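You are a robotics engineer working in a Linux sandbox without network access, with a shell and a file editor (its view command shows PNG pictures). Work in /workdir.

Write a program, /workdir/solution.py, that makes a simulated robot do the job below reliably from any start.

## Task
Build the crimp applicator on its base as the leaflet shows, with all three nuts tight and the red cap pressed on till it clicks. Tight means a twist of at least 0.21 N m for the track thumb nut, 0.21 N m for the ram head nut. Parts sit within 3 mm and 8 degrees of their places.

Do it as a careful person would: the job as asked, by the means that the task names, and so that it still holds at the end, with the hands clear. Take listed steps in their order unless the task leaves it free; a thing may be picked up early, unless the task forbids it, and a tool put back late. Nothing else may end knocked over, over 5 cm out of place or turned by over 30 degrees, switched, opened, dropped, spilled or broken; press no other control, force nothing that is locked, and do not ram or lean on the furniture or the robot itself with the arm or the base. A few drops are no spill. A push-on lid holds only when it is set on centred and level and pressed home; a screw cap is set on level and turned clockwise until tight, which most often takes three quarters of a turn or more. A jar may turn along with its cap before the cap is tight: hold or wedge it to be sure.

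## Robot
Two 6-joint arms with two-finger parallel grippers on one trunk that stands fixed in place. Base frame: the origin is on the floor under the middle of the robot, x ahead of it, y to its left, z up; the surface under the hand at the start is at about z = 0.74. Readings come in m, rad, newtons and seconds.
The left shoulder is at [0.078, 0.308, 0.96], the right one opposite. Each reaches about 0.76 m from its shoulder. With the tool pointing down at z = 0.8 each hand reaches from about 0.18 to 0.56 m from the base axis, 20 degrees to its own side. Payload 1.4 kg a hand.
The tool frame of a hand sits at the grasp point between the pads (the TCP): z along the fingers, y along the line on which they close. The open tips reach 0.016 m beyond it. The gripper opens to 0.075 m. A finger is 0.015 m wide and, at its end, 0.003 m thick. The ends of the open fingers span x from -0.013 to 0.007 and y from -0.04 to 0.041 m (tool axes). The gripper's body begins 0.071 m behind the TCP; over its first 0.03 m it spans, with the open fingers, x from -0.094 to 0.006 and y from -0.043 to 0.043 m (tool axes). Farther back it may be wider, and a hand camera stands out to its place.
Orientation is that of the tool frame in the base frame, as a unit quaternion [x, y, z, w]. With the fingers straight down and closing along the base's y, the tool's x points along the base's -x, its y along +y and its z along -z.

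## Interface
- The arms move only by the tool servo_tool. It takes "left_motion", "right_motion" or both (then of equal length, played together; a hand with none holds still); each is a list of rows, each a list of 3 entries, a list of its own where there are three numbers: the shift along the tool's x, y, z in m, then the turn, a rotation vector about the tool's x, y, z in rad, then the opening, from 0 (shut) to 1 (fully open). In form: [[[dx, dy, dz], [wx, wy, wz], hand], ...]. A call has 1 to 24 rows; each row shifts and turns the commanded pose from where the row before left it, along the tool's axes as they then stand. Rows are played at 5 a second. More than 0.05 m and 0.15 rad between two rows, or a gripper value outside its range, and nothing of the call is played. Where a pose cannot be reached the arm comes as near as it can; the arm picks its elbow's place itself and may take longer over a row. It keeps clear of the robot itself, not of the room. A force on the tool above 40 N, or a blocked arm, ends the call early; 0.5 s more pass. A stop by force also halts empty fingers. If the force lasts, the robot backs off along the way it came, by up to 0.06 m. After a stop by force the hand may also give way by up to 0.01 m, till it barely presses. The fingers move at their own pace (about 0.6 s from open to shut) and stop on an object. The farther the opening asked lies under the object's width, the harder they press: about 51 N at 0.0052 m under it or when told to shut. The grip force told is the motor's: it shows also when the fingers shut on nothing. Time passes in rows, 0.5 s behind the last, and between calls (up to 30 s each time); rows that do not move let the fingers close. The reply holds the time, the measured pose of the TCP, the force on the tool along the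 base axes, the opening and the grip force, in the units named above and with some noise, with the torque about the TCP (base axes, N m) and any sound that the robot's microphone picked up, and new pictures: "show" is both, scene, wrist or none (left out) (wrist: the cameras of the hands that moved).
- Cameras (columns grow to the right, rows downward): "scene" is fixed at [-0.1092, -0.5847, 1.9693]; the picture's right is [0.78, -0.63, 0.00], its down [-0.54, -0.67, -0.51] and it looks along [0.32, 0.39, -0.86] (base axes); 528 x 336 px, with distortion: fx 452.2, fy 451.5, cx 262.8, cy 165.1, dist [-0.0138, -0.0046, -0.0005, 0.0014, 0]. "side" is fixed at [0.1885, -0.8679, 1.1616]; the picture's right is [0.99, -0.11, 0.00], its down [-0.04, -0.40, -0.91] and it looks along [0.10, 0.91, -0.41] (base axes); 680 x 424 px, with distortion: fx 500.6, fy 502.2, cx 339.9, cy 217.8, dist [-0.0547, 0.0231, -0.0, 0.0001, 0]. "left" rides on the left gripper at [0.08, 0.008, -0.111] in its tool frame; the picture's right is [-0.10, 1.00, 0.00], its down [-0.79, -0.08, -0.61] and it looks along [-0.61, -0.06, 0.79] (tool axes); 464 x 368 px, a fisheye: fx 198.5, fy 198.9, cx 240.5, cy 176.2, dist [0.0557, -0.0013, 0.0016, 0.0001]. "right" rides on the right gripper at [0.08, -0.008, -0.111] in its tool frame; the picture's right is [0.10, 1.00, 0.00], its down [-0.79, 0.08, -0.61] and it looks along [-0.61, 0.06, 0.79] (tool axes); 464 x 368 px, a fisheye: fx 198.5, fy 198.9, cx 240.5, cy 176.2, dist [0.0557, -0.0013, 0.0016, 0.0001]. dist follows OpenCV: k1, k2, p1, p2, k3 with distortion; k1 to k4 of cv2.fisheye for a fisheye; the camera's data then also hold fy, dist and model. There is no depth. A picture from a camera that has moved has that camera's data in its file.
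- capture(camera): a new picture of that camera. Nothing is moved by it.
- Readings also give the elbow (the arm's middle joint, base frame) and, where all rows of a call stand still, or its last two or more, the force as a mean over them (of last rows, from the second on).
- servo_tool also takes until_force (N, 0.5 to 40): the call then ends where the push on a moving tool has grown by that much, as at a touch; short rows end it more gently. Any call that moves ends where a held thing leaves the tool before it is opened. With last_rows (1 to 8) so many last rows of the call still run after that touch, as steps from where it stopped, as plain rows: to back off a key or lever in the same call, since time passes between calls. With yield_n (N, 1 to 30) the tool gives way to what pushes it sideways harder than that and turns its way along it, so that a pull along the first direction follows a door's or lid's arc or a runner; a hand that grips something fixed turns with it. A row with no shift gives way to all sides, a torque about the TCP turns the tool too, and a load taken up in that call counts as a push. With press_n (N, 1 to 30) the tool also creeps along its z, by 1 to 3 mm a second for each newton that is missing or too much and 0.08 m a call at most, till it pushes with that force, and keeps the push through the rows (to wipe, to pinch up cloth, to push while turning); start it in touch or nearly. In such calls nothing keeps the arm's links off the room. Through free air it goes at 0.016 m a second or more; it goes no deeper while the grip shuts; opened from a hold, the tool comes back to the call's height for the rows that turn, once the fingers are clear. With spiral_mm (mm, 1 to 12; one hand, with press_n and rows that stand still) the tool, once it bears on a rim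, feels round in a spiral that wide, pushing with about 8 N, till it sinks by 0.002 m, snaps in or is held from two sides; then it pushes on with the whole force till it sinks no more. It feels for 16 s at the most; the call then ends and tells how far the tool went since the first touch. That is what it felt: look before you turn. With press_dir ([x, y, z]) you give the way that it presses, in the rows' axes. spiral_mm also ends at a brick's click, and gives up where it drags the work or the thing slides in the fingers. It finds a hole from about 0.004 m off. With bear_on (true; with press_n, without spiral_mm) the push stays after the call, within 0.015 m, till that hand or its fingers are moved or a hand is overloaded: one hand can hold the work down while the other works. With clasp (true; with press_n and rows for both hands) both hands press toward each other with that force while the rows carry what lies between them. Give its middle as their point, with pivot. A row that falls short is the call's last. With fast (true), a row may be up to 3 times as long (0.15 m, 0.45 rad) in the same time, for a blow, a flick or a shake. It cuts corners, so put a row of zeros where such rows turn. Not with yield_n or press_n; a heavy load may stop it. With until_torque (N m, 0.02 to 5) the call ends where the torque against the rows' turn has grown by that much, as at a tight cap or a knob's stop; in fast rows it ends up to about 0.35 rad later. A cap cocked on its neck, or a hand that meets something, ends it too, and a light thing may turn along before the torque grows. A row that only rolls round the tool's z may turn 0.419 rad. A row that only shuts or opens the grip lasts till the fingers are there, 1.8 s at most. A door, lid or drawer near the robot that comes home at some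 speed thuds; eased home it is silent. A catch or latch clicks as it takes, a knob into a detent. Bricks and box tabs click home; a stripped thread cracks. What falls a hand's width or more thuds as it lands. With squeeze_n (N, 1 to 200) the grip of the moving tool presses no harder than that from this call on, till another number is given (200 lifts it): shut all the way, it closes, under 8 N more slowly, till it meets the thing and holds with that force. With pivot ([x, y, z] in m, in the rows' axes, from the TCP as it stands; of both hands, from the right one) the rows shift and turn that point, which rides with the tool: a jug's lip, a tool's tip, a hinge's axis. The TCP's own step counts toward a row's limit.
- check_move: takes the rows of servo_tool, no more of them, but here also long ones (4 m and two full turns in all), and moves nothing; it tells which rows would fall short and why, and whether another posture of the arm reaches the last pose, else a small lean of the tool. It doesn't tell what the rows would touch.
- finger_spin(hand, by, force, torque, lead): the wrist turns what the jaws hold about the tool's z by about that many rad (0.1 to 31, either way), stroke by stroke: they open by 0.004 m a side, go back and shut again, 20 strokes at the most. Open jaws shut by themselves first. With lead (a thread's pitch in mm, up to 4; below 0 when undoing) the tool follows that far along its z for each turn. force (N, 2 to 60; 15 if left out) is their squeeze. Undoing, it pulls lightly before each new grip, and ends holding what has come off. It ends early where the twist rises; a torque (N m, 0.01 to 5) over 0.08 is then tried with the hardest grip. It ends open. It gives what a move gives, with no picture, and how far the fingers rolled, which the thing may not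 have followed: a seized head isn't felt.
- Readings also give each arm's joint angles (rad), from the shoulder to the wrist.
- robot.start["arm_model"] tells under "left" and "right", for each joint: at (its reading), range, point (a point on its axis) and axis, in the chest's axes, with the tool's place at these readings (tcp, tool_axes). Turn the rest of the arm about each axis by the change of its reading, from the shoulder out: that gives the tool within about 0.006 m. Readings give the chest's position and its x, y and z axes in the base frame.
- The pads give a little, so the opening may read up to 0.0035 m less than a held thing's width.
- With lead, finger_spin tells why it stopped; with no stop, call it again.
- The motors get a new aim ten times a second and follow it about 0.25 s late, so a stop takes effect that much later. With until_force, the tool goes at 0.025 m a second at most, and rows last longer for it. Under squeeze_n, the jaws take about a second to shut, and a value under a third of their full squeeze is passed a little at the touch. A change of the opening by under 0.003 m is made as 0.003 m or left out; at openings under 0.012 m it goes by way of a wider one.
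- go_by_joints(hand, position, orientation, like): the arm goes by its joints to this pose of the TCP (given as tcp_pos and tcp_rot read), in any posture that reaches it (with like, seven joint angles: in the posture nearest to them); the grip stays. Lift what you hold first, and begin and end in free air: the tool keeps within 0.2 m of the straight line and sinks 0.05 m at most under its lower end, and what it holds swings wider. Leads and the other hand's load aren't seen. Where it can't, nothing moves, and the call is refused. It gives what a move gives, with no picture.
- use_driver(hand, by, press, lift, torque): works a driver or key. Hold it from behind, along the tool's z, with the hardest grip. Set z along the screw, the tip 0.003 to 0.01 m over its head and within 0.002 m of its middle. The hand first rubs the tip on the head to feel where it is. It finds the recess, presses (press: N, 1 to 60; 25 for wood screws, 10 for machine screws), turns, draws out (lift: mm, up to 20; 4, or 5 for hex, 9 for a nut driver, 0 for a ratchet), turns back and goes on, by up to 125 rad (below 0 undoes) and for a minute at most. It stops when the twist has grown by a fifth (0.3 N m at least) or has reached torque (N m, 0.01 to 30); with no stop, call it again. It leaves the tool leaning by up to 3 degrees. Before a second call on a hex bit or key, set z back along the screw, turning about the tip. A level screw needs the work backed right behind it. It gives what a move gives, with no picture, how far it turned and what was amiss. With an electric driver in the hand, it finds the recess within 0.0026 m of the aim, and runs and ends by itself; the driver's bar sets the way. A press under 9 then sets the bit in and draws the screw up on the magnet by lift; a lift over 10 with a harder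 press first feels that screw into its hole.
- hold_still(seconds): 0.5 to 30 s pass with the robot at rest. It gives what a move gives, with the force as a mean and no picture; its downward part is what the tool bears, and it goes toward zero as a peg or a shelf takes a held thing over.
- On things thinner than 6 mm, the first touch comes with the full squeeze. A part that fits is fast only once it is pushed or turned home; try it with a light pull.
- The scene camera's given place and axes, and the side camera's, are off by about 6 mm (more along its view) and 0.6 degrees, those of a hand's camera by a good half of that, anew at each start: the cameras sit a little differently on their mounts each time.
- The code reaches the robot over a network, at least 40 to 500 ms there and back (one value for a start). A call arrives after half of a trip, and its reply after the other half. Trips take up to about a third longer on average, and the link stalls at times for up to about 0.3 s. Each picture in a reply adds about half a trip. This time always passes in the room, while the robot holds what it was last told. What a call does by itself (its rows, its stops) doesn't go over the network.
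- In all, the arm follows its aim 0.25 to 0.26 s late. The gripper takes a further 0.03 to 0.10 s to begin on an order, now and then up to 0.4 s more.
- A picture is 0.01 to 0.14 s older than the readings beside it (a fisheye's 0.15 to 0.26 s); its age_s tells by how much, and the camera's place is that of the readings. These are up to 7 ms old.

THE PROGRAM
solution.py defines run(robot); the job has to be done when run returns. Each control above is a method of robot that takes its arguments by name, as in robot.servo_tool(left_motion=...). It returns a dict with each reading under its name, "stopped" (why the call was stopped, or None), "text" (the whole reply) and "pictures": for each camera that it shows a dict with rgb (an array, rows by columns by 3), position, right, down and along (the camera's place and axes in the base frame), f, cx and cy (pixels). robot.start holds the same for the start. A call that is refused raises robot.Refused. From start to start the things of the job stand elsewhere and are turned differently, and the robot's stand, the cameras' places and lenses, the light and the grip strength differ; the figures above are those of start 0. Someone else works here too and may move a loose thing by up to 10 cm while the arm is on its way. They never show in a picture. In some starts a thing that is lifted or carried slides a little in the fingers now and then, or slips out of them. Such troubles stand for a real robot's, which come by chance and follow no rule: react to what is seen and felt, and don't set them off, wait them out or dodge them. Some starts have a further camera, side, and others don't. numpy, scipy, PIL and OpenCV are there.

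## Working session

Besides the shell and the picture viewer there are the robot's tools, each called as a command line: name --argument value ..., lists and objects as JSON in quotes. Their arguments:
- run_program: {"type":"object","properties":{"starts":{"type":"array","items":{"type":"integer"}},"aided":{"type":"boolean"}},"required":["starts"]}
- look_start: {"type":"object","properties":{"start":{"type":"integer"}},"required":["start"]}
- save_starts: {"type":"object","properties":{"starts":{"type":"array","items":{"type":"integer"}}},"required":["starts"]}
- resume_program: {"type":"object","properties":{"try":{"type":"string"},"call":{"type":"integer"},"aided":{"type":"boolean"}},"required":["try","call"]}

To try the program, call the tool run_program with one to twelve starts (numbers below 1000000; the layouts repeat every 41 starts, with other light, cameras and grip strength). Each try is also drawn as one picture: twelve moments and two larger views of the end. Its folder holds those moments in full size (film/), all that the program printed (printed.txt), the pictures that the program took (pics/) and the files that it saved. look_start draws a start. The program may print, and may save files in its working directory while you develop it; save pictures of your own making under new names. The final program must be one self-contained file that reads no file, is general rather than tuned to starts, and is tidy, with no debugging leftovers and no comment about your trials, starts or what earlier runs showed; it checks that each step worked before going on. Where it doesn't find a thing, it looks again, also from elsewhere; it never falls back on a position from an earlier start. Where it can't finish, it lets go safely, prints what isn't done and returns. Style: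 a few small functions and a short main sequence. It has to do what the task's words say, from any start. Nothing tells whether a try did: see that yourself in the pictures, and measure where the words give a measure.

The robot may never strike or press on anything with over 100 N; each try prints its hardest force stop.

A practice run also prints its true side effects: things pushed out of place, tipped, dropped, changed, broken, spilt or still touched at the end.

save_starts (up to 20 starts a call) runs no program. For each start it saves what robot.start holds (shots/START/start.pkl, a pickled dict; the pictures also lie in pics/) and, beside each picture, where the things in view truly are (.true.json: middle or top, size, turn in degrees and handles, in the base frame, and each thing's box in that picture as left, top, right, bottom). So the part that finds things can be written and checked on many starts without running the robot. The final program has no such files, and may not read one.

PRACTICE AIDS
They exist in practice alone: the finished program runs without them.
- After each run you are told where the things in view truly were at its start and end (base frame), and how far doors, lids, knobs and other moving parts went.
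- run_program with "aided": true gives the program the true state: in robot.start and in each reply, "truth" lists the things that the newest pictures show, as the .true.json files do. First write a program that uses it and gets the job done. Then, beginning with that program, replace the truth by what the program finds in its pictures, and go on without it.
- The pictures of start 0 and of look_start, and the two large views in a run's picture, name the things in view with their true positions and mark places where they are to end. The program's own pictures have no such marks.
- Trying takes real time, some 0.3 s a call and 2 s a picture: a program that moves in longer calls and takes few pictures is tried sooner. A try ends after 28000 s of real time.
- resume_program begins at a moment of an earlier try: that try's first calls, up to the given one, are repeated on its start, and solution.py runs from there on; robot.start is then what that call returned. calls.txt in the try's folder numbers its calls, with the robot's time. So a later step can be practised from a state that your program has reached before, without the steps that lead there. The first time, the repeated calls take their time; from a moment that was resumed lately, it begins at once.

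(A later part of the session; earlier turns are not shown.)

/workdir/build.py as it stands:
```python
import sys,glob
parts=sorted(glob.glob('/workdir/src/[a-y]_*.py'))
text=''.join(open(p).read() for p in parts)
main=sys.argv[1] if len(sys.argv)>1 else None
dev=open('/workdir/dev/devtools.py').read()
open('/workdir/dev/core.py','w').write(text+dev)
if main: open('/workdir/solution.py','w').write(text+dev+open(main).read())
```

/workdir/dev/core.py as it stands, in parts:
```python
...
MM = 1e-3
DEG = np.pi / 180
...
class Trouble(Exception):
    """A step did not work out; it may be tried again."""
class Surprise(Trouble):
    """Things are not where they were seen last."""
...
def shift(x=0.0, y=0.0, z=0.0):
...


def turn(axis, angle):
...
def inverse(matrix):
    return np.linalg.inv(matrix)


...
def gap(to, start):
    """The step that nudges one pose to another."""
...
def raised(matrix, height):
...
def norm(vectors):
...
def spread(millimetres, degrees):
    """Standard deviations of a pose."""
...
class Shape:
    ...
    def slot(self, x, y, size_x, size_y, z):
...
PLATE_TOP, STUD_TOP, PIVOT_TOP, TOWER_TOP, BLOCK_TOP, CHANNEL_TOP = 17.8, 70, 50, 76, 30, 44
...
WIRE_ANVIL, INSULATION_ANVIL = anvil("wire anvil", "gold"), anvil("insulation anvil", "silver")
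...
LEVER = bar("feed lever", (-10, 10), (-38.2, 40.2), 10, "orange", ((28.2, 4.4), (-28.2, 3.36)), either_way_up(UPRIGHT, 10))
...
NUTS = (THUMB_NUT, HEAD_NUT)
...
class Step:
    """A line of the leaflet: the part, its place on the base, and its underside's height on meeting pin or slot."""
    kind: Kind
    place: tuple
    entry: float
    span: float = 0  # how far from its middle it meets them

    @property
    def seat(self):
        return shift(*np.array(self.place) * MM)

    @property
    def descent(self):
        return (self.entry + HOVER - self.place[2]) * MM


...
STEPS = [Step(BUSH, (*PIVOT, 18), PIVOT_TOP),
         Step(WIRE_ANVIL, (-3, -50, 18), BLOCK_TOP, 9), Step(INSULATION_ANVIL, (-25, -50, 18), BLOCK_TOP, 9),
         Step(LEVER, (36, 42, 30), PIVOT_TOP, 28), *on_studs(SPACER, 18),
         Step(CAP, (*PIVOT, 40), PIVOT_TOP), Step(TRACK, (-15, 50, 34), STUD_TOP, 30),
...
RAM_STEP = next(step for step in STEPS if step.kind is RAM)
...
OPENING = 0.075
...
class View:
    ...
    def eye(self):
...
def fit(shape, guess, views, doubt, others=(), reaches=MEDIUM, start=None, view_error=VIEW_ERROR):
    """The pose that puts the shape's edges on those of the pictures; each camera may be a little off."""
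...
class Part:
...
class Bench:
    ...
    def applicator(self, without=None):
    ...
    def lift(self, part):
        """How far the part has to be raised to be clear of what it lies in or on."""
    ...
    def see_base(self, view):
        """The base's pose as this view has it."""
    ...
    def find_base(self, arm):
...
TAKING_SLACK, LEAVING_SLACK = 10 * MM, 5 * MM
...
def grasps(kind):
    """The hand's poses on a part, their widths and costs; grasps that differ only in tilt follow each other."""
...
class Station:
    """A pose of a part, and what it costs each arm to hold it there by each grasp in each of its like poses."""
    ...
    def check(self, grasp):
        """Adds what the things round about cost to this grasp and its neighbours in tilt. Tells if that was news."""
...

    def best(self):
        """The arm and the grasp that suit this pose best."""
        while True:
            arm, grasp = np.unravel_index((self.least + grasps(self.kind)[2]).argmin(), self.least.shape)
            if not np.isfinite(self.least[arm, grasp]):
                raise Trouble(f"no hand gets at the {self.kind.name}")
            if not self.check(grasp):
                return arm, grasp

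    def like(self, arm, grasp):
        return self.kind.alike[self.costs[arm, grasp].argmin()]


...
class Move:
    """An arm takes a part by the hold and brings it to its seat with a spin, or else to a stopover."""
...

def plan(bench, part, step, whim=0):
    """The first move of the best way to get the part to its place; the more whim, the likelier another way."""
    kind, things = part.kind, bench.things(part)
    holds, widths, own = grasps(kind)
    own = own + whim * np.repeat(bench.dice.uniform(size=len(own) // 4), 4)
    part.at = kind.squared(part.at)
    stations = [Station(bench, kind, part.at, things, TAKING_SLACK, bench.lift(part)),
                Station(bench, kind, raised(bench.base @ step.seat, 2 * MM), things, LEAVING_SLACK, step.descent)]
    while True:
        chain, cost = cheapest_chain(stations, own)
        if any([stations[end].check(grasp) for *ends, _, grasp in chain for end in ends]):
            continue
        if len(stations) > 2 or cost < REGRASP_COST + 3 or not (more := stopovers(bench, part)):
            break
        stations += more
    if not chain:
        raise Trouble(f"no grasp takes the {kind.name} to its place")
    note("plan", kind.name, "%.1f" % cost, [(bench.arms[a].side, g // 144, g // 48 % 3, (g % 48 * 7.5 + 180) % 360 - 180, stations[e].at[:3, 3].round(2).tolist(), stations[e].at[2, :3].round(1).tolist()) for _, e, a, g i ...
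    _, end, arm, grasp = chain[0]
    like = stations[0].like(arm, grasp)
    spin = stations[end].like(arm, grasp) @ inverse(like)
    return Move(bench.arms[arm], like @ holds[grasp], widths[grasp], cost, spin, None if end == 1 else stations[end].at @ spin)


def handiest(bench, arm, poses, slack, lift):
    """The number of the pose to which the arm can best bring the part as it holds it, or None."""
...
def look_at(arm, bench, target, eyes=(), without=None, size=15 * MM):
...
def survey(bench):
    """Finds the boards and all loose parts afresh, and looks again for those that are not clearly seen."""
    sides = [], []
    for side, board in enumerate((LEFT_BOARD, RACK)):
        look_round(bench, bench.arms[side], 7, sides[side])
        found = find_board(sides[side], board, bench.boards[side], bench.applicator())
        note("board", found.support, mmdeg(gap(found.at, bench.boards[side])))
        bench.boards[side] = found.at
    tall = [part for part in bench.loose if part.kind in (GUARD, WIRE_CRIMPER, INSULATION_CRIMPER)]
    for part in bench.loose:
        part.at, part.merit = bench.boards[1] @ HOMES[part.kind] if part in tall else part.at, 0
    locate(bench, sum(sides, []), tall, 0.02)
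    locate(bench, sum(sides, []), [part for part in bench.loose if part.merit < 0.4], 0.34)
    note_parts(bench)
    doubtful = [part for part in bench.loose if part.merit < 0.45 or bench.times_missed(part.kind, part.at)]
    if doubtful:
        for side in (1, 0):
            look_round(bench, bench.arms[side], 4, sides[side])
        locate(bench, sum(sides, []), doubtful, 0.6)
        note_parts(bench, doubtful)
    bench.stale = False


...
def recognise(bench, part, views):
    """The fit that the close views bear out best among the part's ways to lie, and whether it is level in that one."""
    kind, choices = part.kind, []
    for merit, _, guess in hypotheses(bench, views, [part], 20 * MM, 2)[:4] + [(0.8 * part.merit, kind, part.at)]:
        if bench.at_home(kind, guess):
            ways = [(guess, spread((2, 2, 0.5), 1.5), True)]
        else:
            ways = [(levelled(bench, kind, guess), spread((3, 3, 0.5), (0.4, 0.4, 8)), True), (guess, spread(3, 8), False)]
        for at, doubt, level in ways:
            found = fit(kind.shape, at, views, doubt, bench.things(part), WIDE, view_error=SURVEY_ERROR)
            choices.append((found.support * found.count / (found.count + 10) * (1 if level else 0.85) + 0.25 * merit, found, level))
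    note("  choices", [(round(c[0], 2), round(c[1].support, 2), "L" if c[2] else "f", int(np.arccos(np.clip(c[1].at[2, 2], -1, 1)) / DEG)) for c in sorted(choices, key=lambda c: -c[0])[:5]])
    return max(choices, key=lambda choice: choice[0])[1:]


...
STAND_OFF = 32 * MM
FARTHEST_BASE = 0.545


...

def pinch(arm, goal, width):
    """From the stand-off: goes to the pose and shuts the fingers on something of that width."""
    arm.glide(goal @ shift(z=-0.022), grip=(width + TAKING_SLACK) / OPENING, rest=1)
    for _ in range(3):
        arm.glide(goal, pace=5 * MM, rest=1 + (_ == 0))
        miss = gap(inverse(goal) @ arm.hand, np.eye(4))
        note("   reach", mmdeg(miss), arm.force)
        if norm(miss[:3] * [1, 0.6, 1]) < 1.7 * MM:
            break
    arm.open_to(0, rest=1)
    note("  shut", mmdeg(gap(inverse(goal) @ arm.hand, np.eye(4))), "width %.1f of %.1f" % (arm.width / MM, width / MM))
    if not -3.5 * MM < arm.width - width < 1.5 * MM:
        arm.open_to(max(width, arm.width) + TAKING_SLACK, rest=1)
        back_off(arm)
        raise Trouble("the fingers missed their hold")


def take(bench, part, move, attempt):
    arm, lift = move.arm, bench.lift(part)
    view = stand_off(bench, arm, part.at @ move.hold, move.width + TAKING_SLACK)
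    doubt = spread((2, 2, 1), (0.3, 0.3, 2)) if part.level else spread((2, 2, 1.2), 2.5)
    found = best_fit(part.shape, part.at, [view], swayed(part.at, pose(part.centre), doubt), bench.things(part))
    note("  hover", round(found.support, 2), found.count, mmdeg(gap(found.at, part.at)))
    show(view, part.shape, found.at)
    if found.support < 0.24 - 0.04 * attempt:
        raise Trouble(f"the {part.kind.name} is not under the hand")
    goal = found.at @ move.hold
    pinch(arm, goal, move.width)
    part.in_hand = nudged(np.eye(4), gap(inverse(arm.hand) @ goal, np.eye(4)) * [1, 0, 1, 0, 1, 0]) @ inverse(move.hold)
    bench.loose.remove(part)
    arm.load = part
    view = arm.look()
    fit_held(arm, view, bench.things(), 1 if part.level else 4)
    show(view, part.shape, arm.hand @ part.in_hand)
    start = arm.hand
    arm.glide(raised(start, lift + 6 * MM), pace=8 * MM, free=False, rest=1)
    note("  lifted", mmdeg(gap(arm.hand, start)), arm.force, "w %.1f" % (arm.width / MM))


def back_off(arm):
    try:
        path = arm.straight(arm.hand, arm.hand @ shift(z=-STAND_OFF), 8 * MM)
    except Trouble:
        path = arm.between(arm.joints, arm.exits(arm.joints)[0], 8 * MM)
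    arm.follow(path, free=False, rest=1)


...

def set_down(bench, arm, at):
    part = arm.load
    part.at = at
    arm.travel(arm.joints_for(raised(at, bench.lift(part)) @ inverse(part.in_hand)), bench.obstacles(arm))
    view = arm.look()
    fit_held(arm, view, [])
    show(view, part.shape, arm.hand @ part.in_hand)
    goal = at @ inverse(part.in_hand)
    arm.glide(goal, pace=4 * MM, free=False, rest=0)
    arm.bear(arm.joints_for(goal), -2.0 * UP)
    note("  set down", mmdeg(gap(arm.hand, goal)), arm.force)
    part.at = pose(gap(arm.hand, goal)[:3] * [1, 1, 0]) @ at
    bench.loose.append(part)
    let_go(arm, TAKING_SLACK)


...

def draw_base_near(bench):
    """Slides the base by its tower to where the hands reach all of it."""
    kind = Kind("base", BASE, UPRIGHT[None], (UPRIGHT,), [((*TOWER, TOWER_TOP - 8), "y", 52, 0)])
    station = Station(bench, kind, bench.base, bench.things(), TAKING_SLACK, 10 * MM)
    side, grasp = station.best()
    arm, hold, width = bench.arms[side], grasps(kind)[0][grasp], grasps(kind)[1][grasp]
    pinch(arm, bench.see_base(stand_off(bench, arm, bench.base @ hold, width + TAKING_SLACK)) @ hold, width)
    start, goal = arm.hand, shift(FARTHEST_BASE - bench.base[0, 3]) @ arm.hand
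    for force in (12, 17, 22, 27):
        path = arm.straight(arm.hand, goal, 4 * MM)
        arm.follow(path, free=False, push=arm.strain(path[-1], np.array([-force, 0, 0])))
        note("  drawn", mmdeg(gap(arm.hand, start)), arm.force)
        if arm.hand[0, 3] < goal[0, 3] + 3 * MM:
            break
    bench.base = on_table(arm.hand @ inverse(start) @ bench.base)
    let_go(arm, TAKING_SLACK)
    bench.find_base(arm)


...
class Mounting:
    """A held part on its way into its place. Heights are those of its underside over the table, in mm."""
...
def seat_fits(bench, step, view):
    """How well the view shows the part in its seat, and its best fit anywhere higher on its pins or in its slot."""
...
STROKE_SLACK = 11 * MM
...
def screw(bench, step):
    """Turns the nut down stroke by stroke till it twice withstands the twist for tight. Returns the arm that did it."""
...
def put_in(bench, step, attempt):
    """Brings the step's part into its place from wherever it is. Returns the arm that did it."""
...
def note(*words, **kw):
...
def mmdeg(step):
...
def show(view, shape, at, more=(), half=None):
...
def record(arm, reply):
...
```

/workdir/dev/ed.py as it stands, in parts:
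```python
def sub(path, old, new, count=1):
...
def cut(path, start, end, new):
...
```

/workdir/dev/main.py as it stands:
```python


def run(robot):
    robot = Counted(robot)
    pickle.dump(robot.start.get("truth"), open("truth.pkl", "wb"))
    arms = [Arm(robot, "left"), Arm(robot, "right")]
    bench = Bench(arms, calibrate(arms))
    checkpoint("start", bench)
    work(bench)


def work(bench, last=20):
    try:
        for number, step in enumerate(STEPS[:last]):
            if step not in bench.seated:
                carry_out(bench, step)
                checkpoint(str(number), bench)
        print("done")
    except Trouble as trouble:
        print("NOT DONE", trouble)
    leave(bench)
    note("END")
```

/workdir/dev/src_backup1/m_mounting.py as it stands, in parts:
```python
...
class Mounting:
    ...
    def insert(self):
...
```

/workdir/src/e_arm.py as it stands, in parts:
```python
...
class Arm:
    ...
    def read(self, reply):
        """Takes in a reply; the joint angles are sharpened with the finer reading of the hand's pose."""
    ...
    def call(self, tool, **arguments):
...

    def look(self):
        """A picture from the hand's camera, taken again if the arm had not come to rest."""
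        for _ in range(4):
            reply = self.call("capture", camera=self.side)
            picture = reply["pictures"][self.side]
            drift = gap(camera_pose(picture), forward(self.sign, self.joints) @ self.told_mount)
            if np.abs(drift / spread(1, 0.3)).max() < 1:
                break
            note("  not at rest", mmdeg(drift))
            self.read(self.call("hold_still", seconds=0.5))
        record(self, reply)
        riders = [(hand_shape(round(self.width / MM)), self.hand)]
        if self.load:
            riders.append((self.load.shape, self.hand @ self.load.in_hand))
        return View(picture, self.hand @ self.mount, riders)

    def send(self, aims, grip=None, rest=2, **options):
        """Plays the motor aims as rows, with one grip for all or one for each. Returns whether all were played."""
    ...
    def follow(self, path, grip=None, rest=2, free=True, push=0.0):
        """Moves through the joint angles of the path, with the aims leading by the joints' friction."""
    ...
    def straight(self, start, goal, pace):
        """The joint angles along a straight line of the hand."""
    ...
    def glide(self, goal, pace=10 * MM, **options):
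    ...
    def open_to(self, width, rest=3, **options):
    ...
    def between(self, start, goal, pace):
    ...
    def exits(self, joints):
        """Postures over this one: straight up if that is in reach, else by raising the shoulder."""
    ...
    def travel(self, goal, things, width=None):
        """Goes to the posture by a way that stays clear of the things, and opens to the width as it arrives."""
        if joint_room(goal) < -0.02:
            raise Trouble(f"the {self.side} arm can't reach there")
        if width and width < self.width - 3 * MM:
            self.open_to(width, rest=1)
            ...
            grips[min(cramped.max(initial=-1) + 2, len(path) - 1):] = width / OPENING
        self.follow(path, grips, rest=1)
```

```bash
cd /workdir && cat src/m_mounting.py src/n_screwing.py src/p_job.py; cat dev/t20.py
```

```text
# ---------------------------------------------------------------- setting a held part on its pins or in its slot

CATCH, SCATTER = 1.2 * MM, 0.8 * MM
WIND_UP = FRICTION * np.array([-2.5, -2.5, -0.5, 1, 1, 0])[:, None]


class Mounting:
    """A held part on its way into its place. Heights are those of its underside over the table, in mm."""

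    def __init__(self, bench, arm, step, spin):
        self.bench, self.arm, self.step, self.spin, self.part = bench, arm, step, spin, arm.load
        self.base = bench.base

    def hand_for(self, height, offset=(0, 0, 0)):
        over = shift(offset[0], offset[1], (height - self.step.place[2]) * MM) @ self.step.seat @ turn("z", offset[2])
        return self.base @ over @ self.spin @ inverse(self.part.in_hand)

    @property
    def pose(self):
        return inverse(self.base @ self.step.seat) @ self.arm.hand @ self.part.in_hand @ inverse(self.spin)

    @property
    def height(self):
        return self.pose[2, 3] / MM + self.step.place[2]

    @property
    def offset(self):
        return np.r_[self.pose[:2, 3], heading(self.pose)]

    def measure(self):
        """Finds the base and the held part in one picture, so that the arm's own errors drop out."""
        arm, view = self.arm, self.arm.look()
        self.base = self.bench.see_base(view)
        others = [(shape, self.base @ inverse(self.bench.base) @ at) for shape, at in self.bench.applicator()]
        if self.step.entry >= RAM_TOP:
            seat = self.base @ RAM_STEP.seat
            found = fit(RAM.shape, seat, [view], spread((0.4, 0.4, 0.3), (0.5, 0.5, 1.3)), [each for each in others if each[0] is not RAM.shape])
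            note("  ram", round(found.support, 2), found.count, mmdeg(gap(found.at, seat)))
            self.base = found.at @ inverse(RAM_STEP.seat) if found.support > 0.3 else self.base
        fit_held(arm, view, others)
        show(view, self.part.shape, arm.hand @ self.part.in_hand, [(BASE, self.base)])

    def peck(self, offset, force=4.0):
        """Brings every joint to its angle from the same side, then lowers the part by the shoulder alone."""
        arm, goal = self.arm, self.hand_for(self.step.entry, offset)
        joints = arm.joints_for(goal)
        joints = arm.joints_for(goal @ inverse(arm.hand_at(joints, 1.0)) @ arm.hand_at(joints))
        aim = arm.aim_for(joints)
        lower = aim + SHOULDER * (FRICTION[1] + np.array([-0.5, 0, 0.4])[:, None] * DEG)
        press = lower[-1] + arm.strain(joints, -force * UP)
        if not arm.send([*(aim - 0.7 * DEG * SHOULDER + WIND_UP), *lower, press], rest=1):
            raise Trouble("the part met something hard")
        arm.pass_through(joints - DEG)
        arm.read(arm.reply)

    def settle_depth(self, height):
        """The part has come to rest at a known height: that tells how far along the camera's ray it truly is."""
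        arm, part = self.arm, self.part
        ray = unit(carry(part.in_hand, part.shape.bounds.mean(0)) - arm.mount[:3, 3])
        error = np.clip((height - self.height) * MM, -3 * MM, 3 * MM)
        part.in_hand = pose(ray * error / min(arm.hand[2, :3] @ ray, -0.6)) @ part.in_hand

    def enter(self):
        """Pecks where the hole is likeliest to be, given the pecks that failed, till the part sinks in."""
        span = 0 if self.part.kind.is_round else self.step.span * MM
        rng = np.random.default_rng(0)
        holes = rng.normal(size=(700, 3)) * [0.8 * MM, 0.8 * MM, 0.6 * DEG * (span > 0)] * rng.choice([1, 1, 2.5], (700, 1))

        def chance(aims, blur):
            apart = aims[..., None, :] - holes
            miss = np.hypot(np.abs(apart[..., 0]) + np.abs(apart[..., 2]) * span, apart[..., 1])
            return 0.9 / (1 + np.exp(np.minimum((miss - CATCH) / blur, 50)))

        belief, drift, aim = np.ones(len(holes)), np.zeros(3), np.zeros(3)
        for count in range(1, 8):
            self.peck(aim - drift)
            note("  peck aim", aim / (MM, MM, DEG), "got", self.offset / (MM, MM, DEG), "h %.1f" % (self.height - self.step.entry), "F", self.arm.force)
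            if self.height < self.step.entry - 3.5 or self.height > self.step.entry + 6:
                return self.height < self.step.entry and norm(self.offset[:2]) < 6 * MM
            miss = self.offset - aim
            drift += miss * (0.8 if norm(miss[:2]) > 3 * MM else 1 / (count + 1))
            if count == 1:
                self.settle_depth(self.step.entry)
            belief *= 1 - chance(self.offset, 0.25 * MM)
            aim = holes[(chance(holes, 0.6 * SCATTER) @ belief).argmax()]
        return False

    def lower(self):
        """Takes the part down to its seat, shaking it past what it catches on."""
        arm, seat, offset = self.arm, self.step.place[2], self.offset
        for attempt in range(3):
            path = arm.straight(self.hand_for(self.height, offset), self.hand_for(max(seat, self.height - 8 * attempt) if attempt else seat, offset), 4 * MM)
            if attempt == 0:
                arm.follow(path, free=False, rest=0)
            arm.bear(path[-1], -(4.0 + 2 * attempt) * UP, shake=attempt)
            note("  lower", self.offset / (MM, MM, DEG), "h %.1f" % (self.height - seat), "F", arm.force)
            if self.height < seat + 2.5:
                return

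    def press_home(self):
        """Pushes ever harder till the part is heard to snap on."""
        for force in (5, 8, 11, 15, 19, 24):
            if "snap" not in self.arm.heard:
                self.arm.bear(self.arm.joints_for(self.hand_for(self.step.place[2], self.offset)), -force * UP)
                note("  press", force, self.offset / (MM, MM, DEG), "h %.1f" % (self.height - self.step.place[2]), "F", self.arm.force)
        if "snap" not in self.arm.heard:
            raise Trouble(f"the {self.part.kind.name} does not click")

    def come_over(self):
        """Brings the part over its place, by way of a look from above all that stands on the base."""
        arm, hover = self.arm, self.step.entry + HOVER
        rise = max(carry(at, shape.vertices)[:, 2].max() for shape, at in self.bench.applicator()) - TABLE_Z - hover * MM
        self.bench.call_on(arm)
        if rise > 0:
            arm.travel(arm.exits(arm.joints_for(self.hand_for(hover)))[int(rise > 0.02)], self.bench.obstacles(arm))
            self.measure()
        arm.travel(arm.joints_for(self.hand_for(hover)), self.bench.obstacles(arm))

    def go_up(self):
        with contextlib.suppress(Trouble):
            self.arm.glide(raised(self.arm.hand, (self.step.entry + HOVER - self.height) * MM), pace=5 * MM, free=False)

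    def run(self):
        self.arm.heard = ""
        self.come_over()
        try:
            for attempt in range(3):
                if attempt:
                    self.go_up()
                    self.arm.glide(self.hand_for(self.step.entry + HOVER), pace=5 * MM)
                self.measure()
                if self.enter():
                    break
            else:
                raise Trouble(f"the {self.part.kind.name} does not go in")
            if self.part.kind is CAP:
                self.press_home()
            elif self.part.kind not in NUTS:
                with contextlib.suppress(Trouble):
                    self.lower()
        except Trouble:
            self.go_up()
            raise
        self.bench.seated.append(self.step)
        let_go(self.arm, LEAVING_SLACK)


def seat_fits(bench, step, view):
    """How well the view shows the part in its seat, and its best fit anywhere higher on its pins or in its slot."""
    base = bench.see_base(view)
    seat, others = base @ step.seat, [(shape, base @ inverse(bench.base) @ at) for shape, at in bench.applicator(step)]
    fits = [fit(step.kind.shape, raised(seat, height * MM), [view], spread((0.4, 0.4, 1), (1.5, 1.5, 1.5)), others, (3, 2, 2, 1.5, 1.5))
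            for height in np.arange(0, step.entry - step.place[2] + 4, 3)]
    high = max((each for each in fits if gap(each.at, seat)[2] > 2.8 * MM), key=lambda each: each.support)
    note("  seat %.2f" % fits[0].support, fits[0].count, mmdeg(gap(fits[0].at, seat)), "high %.2f" % high.support, mmdeg(gap(high.at, seat)))
    show(view, step.kind.shape, fits[0].at)
    return fits[0].support, high


def check_seat(bench, arm, step):
    """Makes sure by the camera that the part sits in its place; if it does not, it counts as loose again."""
    views = [arm.look()]
    low, high = seat_fits(bench, step, views[0])
    if low > max(0.3, high.support):
        return
    centre, lows, highs = step.kind.centre(bench.base @ step.seat), [low], [high]
    for _ in range(2):
        views.append(look_at(arm, bench, centre, [view.eye for view in views], step))
        low, high = seat_fits(bench, step, views[-1])
        lows.append(low)
        highs.append(high)
    high = max(highs, key=lambda each: each.support)
    caught = np.mean([each.support for each in highs]) > max(np.mean(lows) + 0.06, 0.28)
    if caught or max(lows) < 0.18:
        bench.seated.remove(step)
        bench.loose.append(Part(step.kind, high.at, float(caught), level=False))
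        raise (Trouble if caught else Surprise)(f"the {step.kind.name} is not in its seat")


# ---------------------------------------------------------------- screwing a nut down

SNUG, TIGHT = 0.18, 0.36
THREAD_TURNS, PITCH = 6.2, 1 * MM
STROKE_SLACK = 11 * MM


def widest_stroke(bench, step):
    """The arm, the hold and the two ends of the widest turn that a hand can give the seated nut."""
    station = Station(bench, step.kind, bench.base @ step.seat, bench.things(step), STROKE_SLACK, 10 * MM)
    holds, _, own = grasps(step.kind)
    choices, best = np.flatnonzero(np.arange(len(own)) // len(TILTS) == 1), (np.inf,)
    for grasp in choices:
        station.check(grasp)
    for side, grasp, first, count in itertools.product((0, 1), choices, range(len(ROUND)), range(2, 15)):
        if np.isfinite(station.costs[side, grasp, first]):
            cost = 40 / (count - 1) + station.costs[side, grasp, (first + np.arange(count)) % len(ROUND)].max() / 3
            if cost < best[0]:
                best = cost, bench.arms[side], holds[grasp], first * 15 * DEG, (first + count - 1) * 15 * DEG
    if len(best) == 1:
        raise Trouble(f"no hand can turn the {step.kind.name}")
    return best[1:]


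def screw(bench, step):
    """Turns the nut down stroke by stroke till it twice withstands the twist for tight. Returns the arm that did it."""
    arm, hold, low, high = widest_stroke(bench, step)
    note("screw", arm.side, low / DEG, high / DEG, "tilt", np.arccos(-hold[2, 2]) / DEG)
    width = grasps(step.kind)[1][0]
    wide = (width + STROKE_SLACK) / OPENING
    view = stand_off(bench, arm, bench.base @ step.seat @ turn("z", high) @ hold, width + STROKE_SLACK)
    seat = bench.see_base(view) @ step.seat
    show(view, step.kind.shape, seat)
    turns, stops, now = 0.0, 0, high

    def hands(angles):
        return raised(seat, 0.6 * PITCH * max(THREAD_TURNS - 1 - turns, 0) * (stops == 0)) @ turn("z", angles) @ hold

    def arc(start, end, pace, force=0.0):
        path = arm.joints_for(hands(np.linspace(start, end, int(abs(end - start) / pace) + 2)))
        return path[1:] + arm.droop + FRICTION * np.sign(np.diff(path, axis=0)) + [arm.strain(joints, -force * UP) for joints in path[1:]]

    arm.glide(hands(high), pace=6 * MM, grip=wide)
    try:
        while stops < 3 and turns < THREAD_TURNS + 3:
            back = arc(now, high, 0.4)
            arm.send([backward(arm.sign, arm.aim), *back, back[-1], back[-1]], [wide] * (len(back) + 2) + [0], 0, fast=True)
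            arm.read(arm.reply)
            gripped = arm.width
            if abs(arm.width - width) > 4 * MM:
                raise Trouble(f"the {step.kind.name} is not between the fingers")
            if stops:
                played = arm.send(arc(high, max(low, high - 1.2), 0.06, 2), rest=0, until_torque=TIGHT)
            else:
                played = arm.send(arc(high, low, 0.4, 2), rest=0, fast=True, until_torque=SNUG)
            arm.read(arm.reply)
            now = (low + high) / 2 + heading(inverse(seat @ turn("z", (low + high) / 2)) @ arm.hand @ inverse(hold))
            turns += (high - now) / (2 * np.pi)
            stops = 0 if played else stops + ("torque" in arm.stop)
            note("   stroke %.0f total %.2f" % ((high - now) / DEG, turns), stops, (inverse(seat) @ arm.hand @ inverse(hold))[:3, 3] / MM, "w %.1f" % (gripped / MM), arm.force)
    finally:
        arm.open_to(width + STROKE_SLACK, rest=1)
        back_off(arm)
    if stops < 3:
        raise Trouble(f"the {step.kind.name} does not come tight")
    return arm


# ---------------------------------------------------------------- the job

ATTEMPTS = 8


def fetch(bench, step, attempt):
    """Takes the step's part, setting it down and taking it anew as needed. Returns the arm and the part's spin."""
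    for _ in range(6):
        parts = sorted((part for part in bench.loose if part.kind is step.kind and part.merit), key=lambda part: -part.merit)
        if not parts:
            raise Surprise(f"the {step.kind.name} is not to be seen")
        part = parts[attempt // 2 % len(parts)]
        examine(bench, part, attempt)
        move = plan(bench, part, step, whim=attempt // 2)
        take(bench, part, move, attempt)
        if move.stopover is None:
            return move.arm, move.spin
        set_down(bench, move.arm, move.stopover)
    raise Trouble(f"the {step.kind.name} does not come to lie as it should")


def notice_drops(bench):
    for arm in bench.arms:
        if arm.load and arm.width < 2 * MM:
            arm.load.at, arm.load.merit, bench.stale = on_table(arm.hand), 0, True
            bench.loose.append(arm.load)
            arm.load = None


def put_in(bench, step, attempt):
    """Brings the step's part into its place from wherever it is. Returns the arm that did it."""
    arm = next((arm for arm in bench.arms if arm.load), None)
    if arm:
        if bench.stale:
            bench.find_base(arm)
            fit_held(arm, arm.look(), [], swing=5)
        best = handiest(bench, arm, raised(bench.base @ step.seat, 2 * MM) @ step.kind.alike, LEAVING_SLACK, step.descent)
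        if best is not None and attempt % 3:
            Mounting(bench, arm, step, step.kind.alike[best]).run()
            return arm
        set_aside(bench, arm)
    if bench.stale:
        bench.find_base(bench.arms[0])
        survey(bench)
    if bench.base[0, 3] > FARTHEST_BASE + 8 * MM and RAM_STEP not in bench.seated and attempt < 4:
        draw_base_near(bench)
    arm, spin = fetch(bench, step, attempt)
    Mounting(bench, arm, step, spin).run()
    return arm


def carry_out(bench, step):
    """Does one line of the leaflet, and tries again after whatever goes wrong."""
    for attempt in range(ATTEMPTS):
        note("STEP", STEPS.index(step), step.kind.name, "attempt", attempt)
        try:
            if step not in bench.seated:
                arm = put_in(bench, step, attempt)
            else:
                arm = bench.arms[step.place[1] < 0]
                bench.find_base(arm)
            if step.kind in NUTS:
                arm = screw(bench, step)
            return check_seat(bench, arm, step)
        except Trouble as trouble:
            note("TROUBLE", trouble)
            print(f"{step.kind.name}: {trouble}")
            bench.stale |= isinstance(trouble, Surprise)
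            notice_drops(bench)
    raise Trouble(f"gave up on the {step.kind.name}")


def leave(bench):
    """Puts down what a hand still holds and takes both hands clear."""
    for arm in bench.arms:
        with contextlib.suppress(Trouble):
            if arm.load:
                set_aside(bench, arm)
        with contextlib.suppress(Trouble):
            park(arm, bench.obstacles(arm))
from core import *
import glob, json
class R: start={}; Refused=Exception
bench=restore(R,"/workdir/runs/036_start30/cp_start.pkl")
for a in bench.arms: a.tuning*=0
bench.loose=[]
L=STEPS[3]
xs=set()
for f in glob.glob('/workdir/shots/*/start.pkl'):
    s=int(f.split('/')[-2])
    for g in glob.glob(os.path.dirname(f)+'/**/*scene.true.json',recursive=True):
        d=json.load(open(g)); d=d if isinstance(d,list) else d.get('things',d)
        for t in d:
            if 'base' in t['name'] and t['centre'][0]>0.56: xs.add((s,*t['centre'][:2],t['yaw']))
print(sorted(xs))
for x,y in ((0.59,-0.1),(0.59,-0.03),(0.59,0.05),(0.59,0.13),(0.54,-0.03)):
    bench.base=bench.first_base=shift(x,y,TABLE_Z); bench.boards=[bench.base@LEFT_PLACE,bench.base@RIGHT_PLACE]
    bench.seated=STEPS[:3]
    out=[]
    for lean in (0,5,8,11,14,17):
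        st=Station(bench,LEVER,raised(bench.base@L.seat,2*MM)@turn('y',-lean*DEG),bench.things(),LEAVING_SLACK,L.descent)
        try:
            a,g=st.best(); out.append('%d: %s %.1f t%.0f'%(lean,'LR'[a],st.least[a,g]+grasps(LEVER)[2][g],(g%48*7.5+180)%360-180))
        except Trouble: out.append('%d: -'%lean)
    print(x,y,out)
    out=[]
    for i,step in enumerate(STEPS):
        bench.seated=STEPS[:i]
        st=Station(bench,step.kind,raised(bench.base@step.seat,2*MM),bench.things(),LEAVING_SLACK,step.descent)
        try:
            a,g=st.best(); out.append('%d%s%.0f'%(i,'LR'[a],st.least[a,g]+grasps(step.kind)[2][g]))
        except Trouble: out.append('%d--'%i)
        if step.kind in NUTS:
            bench.seated=STEPS[:i+1]
            try:
                arm,hold,lo,hi=widest_stroke(bench,step); out.append('(%s %.0f t%.0f)'%(arm.side[0],(hi-lo)/DEG,np.arccos(-hold[2,2])/DEG))
            except Trouble: out.append('(none)')
    print('   ',*out)
```

```bash
cd /workdir; cat dev/ed.py; ls runs | tail -5
```

```text
def sub(path, old, new, count=1):
    path='/workdir/src/'+path+'.py' if '/' not in path else path
    s=open(path).read()
    assert old in s, (path, old[:80])
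    open(path,'w').write(s.replace(old,new,count))
def cut(path, start, end, new):
    path='/workdir/src/'+path+'.py' if '/' not in path else path
    s=open(path).read()
    i=s.index(start); j=len(s) if end is None else s.index(end,i)
    open(path,'w').write(s[:i]+new+s[j:])
034_start9
035_start30
035_start4
036_start30
036_start4
```

View /workdir/start0/pics/000_scene.png

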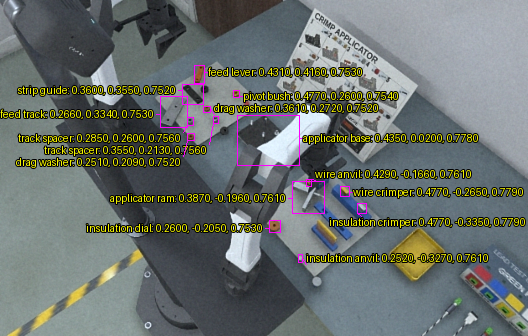

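```bash
cd /workdir && cat > /tmp/e1.py <<'EOF'
import sys; sys.path.insert(0,'/workdir/dev')
from ed import *
# 1 look
cut('e_arm','    def look(self):','        record(self, reply)','''    def look(self):
        """A picture from the hand's camera, taken again if the arm had not come to rest."""
        for _ in range(4):
            before = self.joints
            reply = self.call("servo_tool", **{self.side + "_motion": [[[0, 0, 0], [0, 0, 0], self.grip]]}, show="wrist")
            self.read(reply)
            if np.abs(self.joints - before).max() < 0.5 * DEG:
                break
            note("  not at rest", (self.joints - before) / DEG)
        picture = reply["pictures"][self.side]
''')
sub('e_arm','self.follow(path, grips, rest=1)','self.follow(path, grips, rest=0)')
# 2 lean instead of drawing the base
cut('l_handling','\n\ndef draw_base_near',None,'')
sub('l_handling','FARTHEST_BASE = 0.545\n','')
sub('p_job','''    if bench.base[0, 3] > FARTHEST_BASE + 8 * MM and RAM_STEP not in bench.seated and attempt < 4:
        draw_base_near(bench)
''','')
sub('b_models','''    span: float = 0  # how far from its middle it meets them
''','''    span: float = 0      # how far from its middle it meets them
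    leans: tuple = (0,)  # the angles at which it goes on, for a hand that can't hold it level there
''')
sub('b_models','Step(LEVER, (36, 42, 30), PIVOT_TOP, 28)','Step(LEVER, (36, 42, 30), PIVOT_TOP, 28, (0, 5, 8, 11, 14))')
sub('b_models','Step(WIRE_ANVIL, (-3, -50, 18), BLOCK_TOP, 9), Step(INSULATION_ANVIL, (-25, -50, 18), BLOCK_TOP, 9)','Step(WIRE_ANVIL, (-3, -50, 20), BLOCK_TOP, 9), Step(INSULATION_ANVIL, (-25, -50, 20), BLOCK_TOP, 9)')
sub('i_planning','''def plan(bench, part, step, whim=0):''','''def seat_station(bench, step, things):
    """The station at the step's seat, and the lean that the part needs there."""
    for lean in turn("y", -np.array(step.leans) * DEG):
        station = Station(bench, step.kind, raised(bench.base @ step.seat, 2 * MM) @ lean, things, LEAVING_SLACK, step.descent)
        if station.best()[0] < 8:
            break
    return station, lean


def plan(bench, part, step, whim=0):''')
cut('i_planning','    def best(self):','    def like(self','''    def best(self):
        """The least cost of holding the part here, with the arm and the grasp that have it."""
        while True:
            costs = self.least + grasps(self.kind)[2]
            arm, grasp = np.unravel_index(costs.argmin(), costs.shape)
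            if np.isinf(costs.min()) or not self.check(grasp):
                return costs.min(), arm, grasp

''')
sub('i_planning','''    stations = [Station(bench, kind, part.at, things, TAKING_SLACK, bench.lift(part)),
                Station(bench, kind, raised(bench.base @ step.seat, 2 * MM), things, LEAVING_SLACK, step.descent)]
''','''    seat, lean = seat_station(bench, step, things)
    stations = [Station(bench, kind, part.at, things, TAKING_SLACK, bench.lift(part)), seat]
''')
sub('i_planning','''    return Move(bench.arms[arm], like @ holds[grasp], widths[grasp], cost, spin, None if end == 1 else stations[end].at @ spin)''',
'''    return Move(bench.arms[arm], like @ holds[grasp], widths[grasp], cost, lean @ spin, None if end == 1 else stations[end].at @ spin)''')
sub('p_job','''        best = handiest(bench, arm, raised(bench.base @ step.seat, 2 * MM) @ step.kind.alike, LEAVING_SLACK, step.descent)
        if best is not None and attempt % 3:
            Mounting(bench, arm, step, step.kind.alike[best]).run()
            return arm
''','''        for spins in turn("y", -np.array(step.leans) * DEG)[:, None] @ step.kind.alike:
            best = handiest(bench, arm, raised(bench.base @ step.seat, 2 * MM) @ spins, LEAVING_SLACK, step.descent)
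            if best is not None and attempt % 3:
                return arm, Mounting(bench, arm, step, spins[best]).run()
''')
sub('p_job','''    Mounting(bench, arm, step, spin).run()
    return arm
''','''    return arm, Mounting(bench, arm, step, spin).run()
''')
sub('p_job','Returns the arm that did it."""\n    arm = next','Returns the arm, and whether it felt the seat."""\n    arm = next')
sub('p_job','''                arm = put_in(bench, step, attempt)
            else:
                arm = bench.arms[step.place[1] < 0]
                bench.find_base(arm)
            if step.kind in NUTS:
                arm = screw(bench, step)
            return check_seat(bench, arm, step)''','''                arm, felt_home = put_in(bench, step, attempt)
            else:
                arm, felt_home = bench.arms[step.place[1] < 0], False
                bench.find_base(arm)
            if step.kind in NUTS:
                arm, felt_home = screw(bench, step), True
            return check_seat(bench, arm, step, felt_home)''')
# 3 safety
cut('l_handling','def pinch(','def take(','''def pinch(arm, goal, width):
    """From the stand-off: goes to the pose and shuts the fingers on something of that width."""
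    try:
        arm.glide(goal @ shift(z=-0.022), grip=(width + TAKING_SLACK) / OPENING, rest=1)
        for number in range(3):
            arm.glide(goal, pace=5 * MM, rest=1 + (number == 0))
            miss = gap(inverse(goal) @ arm.hand, np.eye(4))
            note("   reach", mmdeg(miss), arm.force)
            if norm(miss[:3] * [1, 0.6, 1]) < 1.7 * MM:
                break
        arm.open_to(0, rest=1)
        note("  shut", mmdeg(gap(inverse(goal) @ arm.hand, np.eye(4))), "width %.1f of %.1f" % (arm.width / MM, width / MM))
        if not -3.5 * MM < arm.width - width < 1.5 * MM:
            raise Trouble("the fingers missed their hold")
    except Trouble:
        withdraw(arm, max(width + TAKING_SLACK, arm.width + 4 * MM))
        raise


''')
cut('l_handling','def back_off(','def set_down(','''def withdraw(arm, width):
    """Opens the fingers to the width and draws them back."""
    for _ in range(3):
        if arm.width < min(width, OPENING) - 2.5 * MM:
            arm.open_to(width, rest=1)
    arm.load = None
    try:
        path = arm.straight(arm.hand, arm.hand @ shift(z=-STAND_OFF), 8 * MM)
    except Trouble:
        path = arm.between(arm.joints, arm.exits(arm.joints)[0], 8 * MM)
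    arm.follow(path, free=False, rest=0)


def let_go(arm, slack):
    """Eases off, opens the fingers by the slack and draws them back."""
    width = arm.width + 1 * MM + slack
    arm.send([arm.joints + arm.droop] * 2, [arm.grip, width / OPENING], rest=0)
    arm.read(arm.reply)
    withdraw(arm, width)


''')
sub('n_screwing','''        arm.open_to(width + STROKE_SLACK, rest=1)
        back_off(arm)
''','''        withdraw(arm, width + STROKE_SLACK)
''')
# 5 seat check
sub('m_mounting','''    def run(self):
        self.arm.heard = ""''','''    def run(self):
        """Puts the part in and lets go of it. Tells whether it was felt to reach its seat."""
        self.arm.heard = ""''')
sub('m_mounting','''        self.bench.seated.append(self.step)
        let_go(self.arm, LEAVING_SLACK)
''','''        felt_home = self.height < self.step.place[2] + 3
        self.bench.seated.append(self.step)
        let_go(self.arm, LEAVING_SLACK)
        return felt_home
''')
cut('m_mounting','def seat_fits(',None,'''def seat_fits(bench, step, view):
    """The part's fits in the view: in its seat, and at steps higher up on its pins or in its slot."""
    base = bench.see_base(view)
    seat, others = base @ step.seat, [(shape, base @ inverse(bench.base) @ at) for shape, at in bench.applicator(step)]
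    fits = [fit(step.kind.shape, raised(seat, height * MM), [view], spread((0.4, 0.4, 0.8), (1.5, 1.5, 1.5)), others, (3, 2, 2, 1.5, 1.5))
            for height in (0, *np.arange(5, step.entry - step.place[2] + 4, 2.5))]
    note("  seat", fits[0].count, mmdeg(gap(fits[0].at, seat)), np.array([each.support for each in fits]))
    show(view, step.kind.shape, fits[0].at)
    return fits


def check_seat(bench, arm, step, felt_home):
    """Makes sure by the camera that the part sits in its place; if it does not, it counts as loose again."""
    centre, views, fits = step.kind.centre(bench.base @ step.seat), [], []
    for number in range(3):
        views.append(look_at(arm, bench, centre, [view.eye for view in views], step) if number else arm.look())
        with contextlib.suppress(Surprise):
            fits.append(seat_fits(bench, step, views[-1]))
            low, *highs = np.mean([[each.support for each in row] for row in fits], 0)
            if low > (max(0.25, max(highs) - 0.08) if felt_home else max(0.3, *highs)):
                return
    if not fits:
        raise Surprise("the base is not where it was")
    caught = max(highs) > max(low + (0.15 if felt_home else 0.05), 0.28)
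    if caught or max(row[0].support for row in fits) < 0.16:
        bench.seated.remove(step)
        bench.loose.append(Part(step.kind, fits[-1][1 + np.argmax(highs)].at, float(caught), level=False))
        raise (Trouble if caught else Surprise)(f"the {step.kind.name} is not in its seat")
''')
sub('j_looking','''        bench.boards[side] = found.at
''','''        bench.boards[side] = found.at if found.support > 0.15 else bench.boards[side]
''')
sub('j_looking','[(round(c[0], 2), round(c[1].support, 2), "L"','[(round(float(c[0]), 2), round(float(c[1].support), 2), "L"')
EOF
python /tmp/e1.py && grep -n "back_off\|\.best()" src/*.py; grep -h "^ *[0-9]* board" runs/03*/log.txt | head -20; python build.py dev/main.py && python -c "import solution"
cat > dev/ls.py <<'EOF'
import sys,re,glob
# short summary of a run's log
for d in sorted(glob.glob('/workdir/runs/%s*'%sys.argv[1])):
    print('=====',d.split('/')[-1])
    out=[];cur=None
    for l in open(d+'/log.txt'):
        t,_,r=l.strip().partition(' ')
        r=r.strip()
        if r.startswith('STEP'):
            if cur: print(cur)
            w=r.split(); cur='%s %s.%s %s:'%(t,w[1],w[-1],' '.join(w[2:-2]))
        elif cur is None:
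            if r.startswith(('outlier','TROUBLE')): print(t,r)
        elif r.startswith('examined'): cur+=' ex%s'%re.search(r' (\d\.\d\d) ',r).group(1)[1:]
        elif r.startswith('plan'): cur+=' pl%s[%s]'%(re.search(r' (\d+\.\d) \[',r).group(1),''.join(x[0].upper() for x in re.findall(r"'(left|right)'",r)))
        elif r.startswith('hover'): cur+=' hv%s'%r.split()[1][1:]
        elif r.startswith('held'): cur+=' h%s'%r.split()[1][1:]
        elif r.startswith('peck'): cur+=' p'
        elif r.startswith('lower'): cur+=' L%s'%re.search(r'h (-?\d+\.\d)',r).group(1)
        elif r.startswith('press'): cur+=' P%s'%r.split()[1]
        elif r.startswith('stroke'): cur=re.sub(r' S[\d.]+/\d+$','',cur)+' S%s/%s'%(r.split()[3],r.split()[4])
        elif r.startswith('seat'): 
            v=[float(x) for x in r[r.rindex('[')+1:r.rindex(']')].split()]; cur+=' s%.2f/%.2f'%(v[0],max(v[1:]))
        elif r.startswith('TROUBLE'): cur+=' !!'+r[8:]
        elif r.startswith('stopped') and 'torque' not in r: cur+=' <'+r[9:60]+'>'
        elif r.startswith("['heard"): cur+=' '+r[9:30]
        elif r.startswith('set down'): cur+=' DOWN'
        elif r.startswith('not at rest'): cur+=' ~'
        elif r.startswith('board'): cur+=' B%.2f'%float(r.split()[1])
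        elif r.startswith('END'): cur+='\n'+t+' END'
    print(cur)
EOF
```

```text
src/i_planning.py:163:        if station.best()[0] < 8:
  95 board 0.6667310980398506 [-1.69  0.92 -0.04 -0.01 -0.01  0.07]
 108 board 0.4049419511273533 [-0.43 -2.41  0.    0.02 -0.02  0.11]
 220 board 0.6932494955718115 [0.49 0.48 0.   0.   0.01 0.18]
 233 board 0.4030541502708661 [ -40.51 -172.36   -0.01   -0.03    0.02    6.01]
 320 board 0.6767541305166851 [-0.3  -0.09  0.   -0.   -0.   -0.05]
 334 board 0.3966253136863194 [-0.09  0.62  0.01  0.    0.    0.05]
 456 board 0.6913185503999028 [-0.04  0.06 -0.   -0.   -0.01 -0.14]
 470 board 0.045288292109407734 [-166.   -110.4    -0.      0.01    0.     14.94]
 554 board 0.6699807190048381 [-0.42 -0.26  0.    0.    0.    0.1 ]
 568 board 0.06790678945488257 [-138.23 -144.33   -0.     -0.01    0.    -20.67]
 104 board 0.6637651477829486 [-2.12 -5.11 -0.03 -0.   -0.01  1.04]
 119 board 0.3823147649996028 [ 8.55 -7.25  0.01 -0.02 -0.01  0.77]
 490 board 0.6724165396768151 [ 0.02  0.02  0.   -0.    0.    0.01]
 508 board 0.38768990714008283 [-0.27  0.39  0.    0.    0.    0.17]
```

run_program --starts '[37,30]' --aided true

```text
start 37: the program ran to its end; ended at 821 s after 338 calls; force stops 0; side effects: none; picture: runs/037_start37/film.png
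truly, at the start (base frame, m): applicator base middle [0.485, 0.02, 0.778], turned -90.0 degrees; track spacer middle [0.335, 0.26, 0.756], turned -90.0 degrees; drag washer middle [0.397, 0.243, 0.752], turned 79.0 degrees; track spacer middle [0.291, 0.175, 0.752], turned -166.0 degrees; drag washer middle [0.359, 0.185, 0.752], turned -70.0 degrees; feed track middle [0.292, 0.355, 0.751], turned 90.0 degrees; strip guide middle [0.41, 0.355, 0.752], turned -90.0 degrees; pivot bush middle [0.532, 0.205, 0.754], turned 174.0 degrees; feed lever middle [0.504, 0.34, 0.753], turned 4.0 degrees; applicator ram middle [0.486, -0.175, 0.8], turned -90.0 degrees; wire anvil middle [0.321, -0.177, 0.761], turned -50.0 degrees; wire crimper middle [0.527, -0.265, 0.779], turned -90.0 degrees; insulation anvil middle [0.282, -0.282, 0.753], turned 137.0 degrees; insulation crimper middle [0.527, -0.335, 0.779], turned -90.0 degrees; wire dial middle [0.384, -0.122, 0.751], turned -105.0 degrees; insulation dial middle [0.408, -0.19, 0.753], turned 18.0 degrees
truly, at the end (base frame, m): applicator base middle [0.485, 0.02, 0.778], turned -90.0 degrees; track spacer middle [0.47, 0.1, 0.766], turned -20.0 degrees; drag washer middle [0.397, 0.243, 0.752], turned 79.0 degrees; track spacer middle [0.47, 0.04, 0.766], turned -2.0 degrees; drag washer middle [0.359, 0.185, 0.752], turned -70.0 degrees; feed track middle [0.292, 0.355, 0.751], turned 90.0 degrees; strip guide middle [0.41, 0.355, 0.752], turned -90.0 degrees; pivot bush middle [0.521, 0.09, 0.764], turned -6.0 degrees; feed lever middle [0.52, 0.064, 0.775], turned -90.0 degrees; applicator ram middle [0.486, -0.175, 0.8], turned -90.0 degrees; wire anvil middle [0.482, -0.03, 0.773], turned -90.0 degrees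; wire crimper middle [0.527, -0.265, 0.779], turned -90.0 degrees; insulation anvil middle [0.46, -0.03, 0.773], turned -90.0 degrees; insulation crimper middle [0.527, -0.335, 0.779], turned -90.0 degrees; wire dial middle [0.384, -0.122, 0.751], turned -105.0 degrees; insulation dial middle [0.408, -0.19, 0.753], turned 18.0 degrees
feed track: no grasp takes the feed track to its place
feed track: no grasp takes the feed track to its place
feed track: no grasp takes the feed track to its place
feed track: no grasp takes the feed track to its place
feed track: no grasp takes the feed track to its place
feed track: no grasp takes the feed track to its place
feed track: no grasp takes the feed track to its place
feed track: no grasp takes the feed track to its place
NOT DONE gave up on the feed track

start 30: the program ran to its end; ended at 564 s after 248 calls; force stops 0; side effects: none; picture: runs/037_start30/film.png
truly, at the start (base frame, m): applicator base middle [0.585, -0.03, 0.778], turned -90.0 degrees; track spacer middle [0.391, 0.21, 0.752], turned 65.0 degrees; drag washer middle [0.495, 0.21, 0.752], turned -90.0 degrees; track spacer middle [0.447, 0.098, 0.75], turned 4.0 degrees; drag washer middle [0.568, 0.344, 0.752], turned 107.0 degrees; feed track middle [0.44, 0.305, 0.753], turned -90.0 degrees; strip guide middle [0.51, 0.305, 0.752], turned -90.0 degrees; pivot bush middle [0.63, 0.174, 0.754], turned -171.0 degrees; feed lever middle [0.531, 0.388, 0.75], turned 179.0 degrees; applicator ram middle [0.586, -0.225, 0.8], turned -90.0 degrees; wire anvil middle [0.412, -0.191, 0.761], turned 33.0 degrees; wire crimper middle [0.627, -0.315, 0.779], turned -90.0 degrees; insulation anvil middle [0.378, -0.432, 0.753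], turned -110.0 degrees; insulation crimper middle [0.627, -0.385, 0.779], turned -90.0 degrees; wire dial middle [0.497, -0.181, 0.753], turned -32.0 degrees; insulation dial middle [0.482, -0.299, 0.753], turned 116.0 degrees
truly, at the end (base frame, m): applicator base middle [0.585, -0.03, 0.778], turned -90.0 degrees; track spacer middle [0.391, 0.21, 0.752], turned 65.0 degrees; drag washer middle [0.495, 0.21, 0.752], turned -90.0 degrees; track spacer middle [0.447, 0.098, 0.75], turned 4.0 degrees; drag washer middle [0.568, 0.344, 0.752], turned 107.0 degrees; feed track middle [0.44, 0.305, 0.753], turned -90.0 degrees; strip guide middle [0.51, 0.305, 0.752], turned -90.0 degrees; pivot bush middle [0.621, 0.04, 0.764], turned -175.0 degrees; feed lever middle [0.531, 0.388, 0.749], turned -180.0 degrees; applicator ram middle [0.586, -0.225, 0.8], turned -90.0 degrees; wire anvil middle [0.582, -0.08, 0.773], turned 90.0 degrees; wire crimper middle [0.627, -0.315, 0.779], turned -90.0 degrees; insulation anvil middle [0.56, -0.08, 0.773], turned 90.0 degrees; insulation crimper middle [0.627, -0.385, 0.779], turned -90.0 degrees; wire dial middle [0.497, -0.181, 0.753], turned -32.0 degrees; insulation dial middle [0.482, -0.299, 0.753], turned 116.0 degrees
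wire anvil: the wire anvil does not go in
feed lever: no grasp takes the feed lever to its place
feed lever: no grasp takes the feed lever to its place
feed lever: no grasp takes the feed lever to its place
feed lever: no grasp takes the feed lever to its place
feed lever: no grasp takes the feed lever to its place
feed lever: no grasp takes the feed lever to its place
feed lever: no grasp takes the feed lever to its place
feed lever: no grasp takes the feed lever to its place
NOT DONE gave up on the feed lever
```

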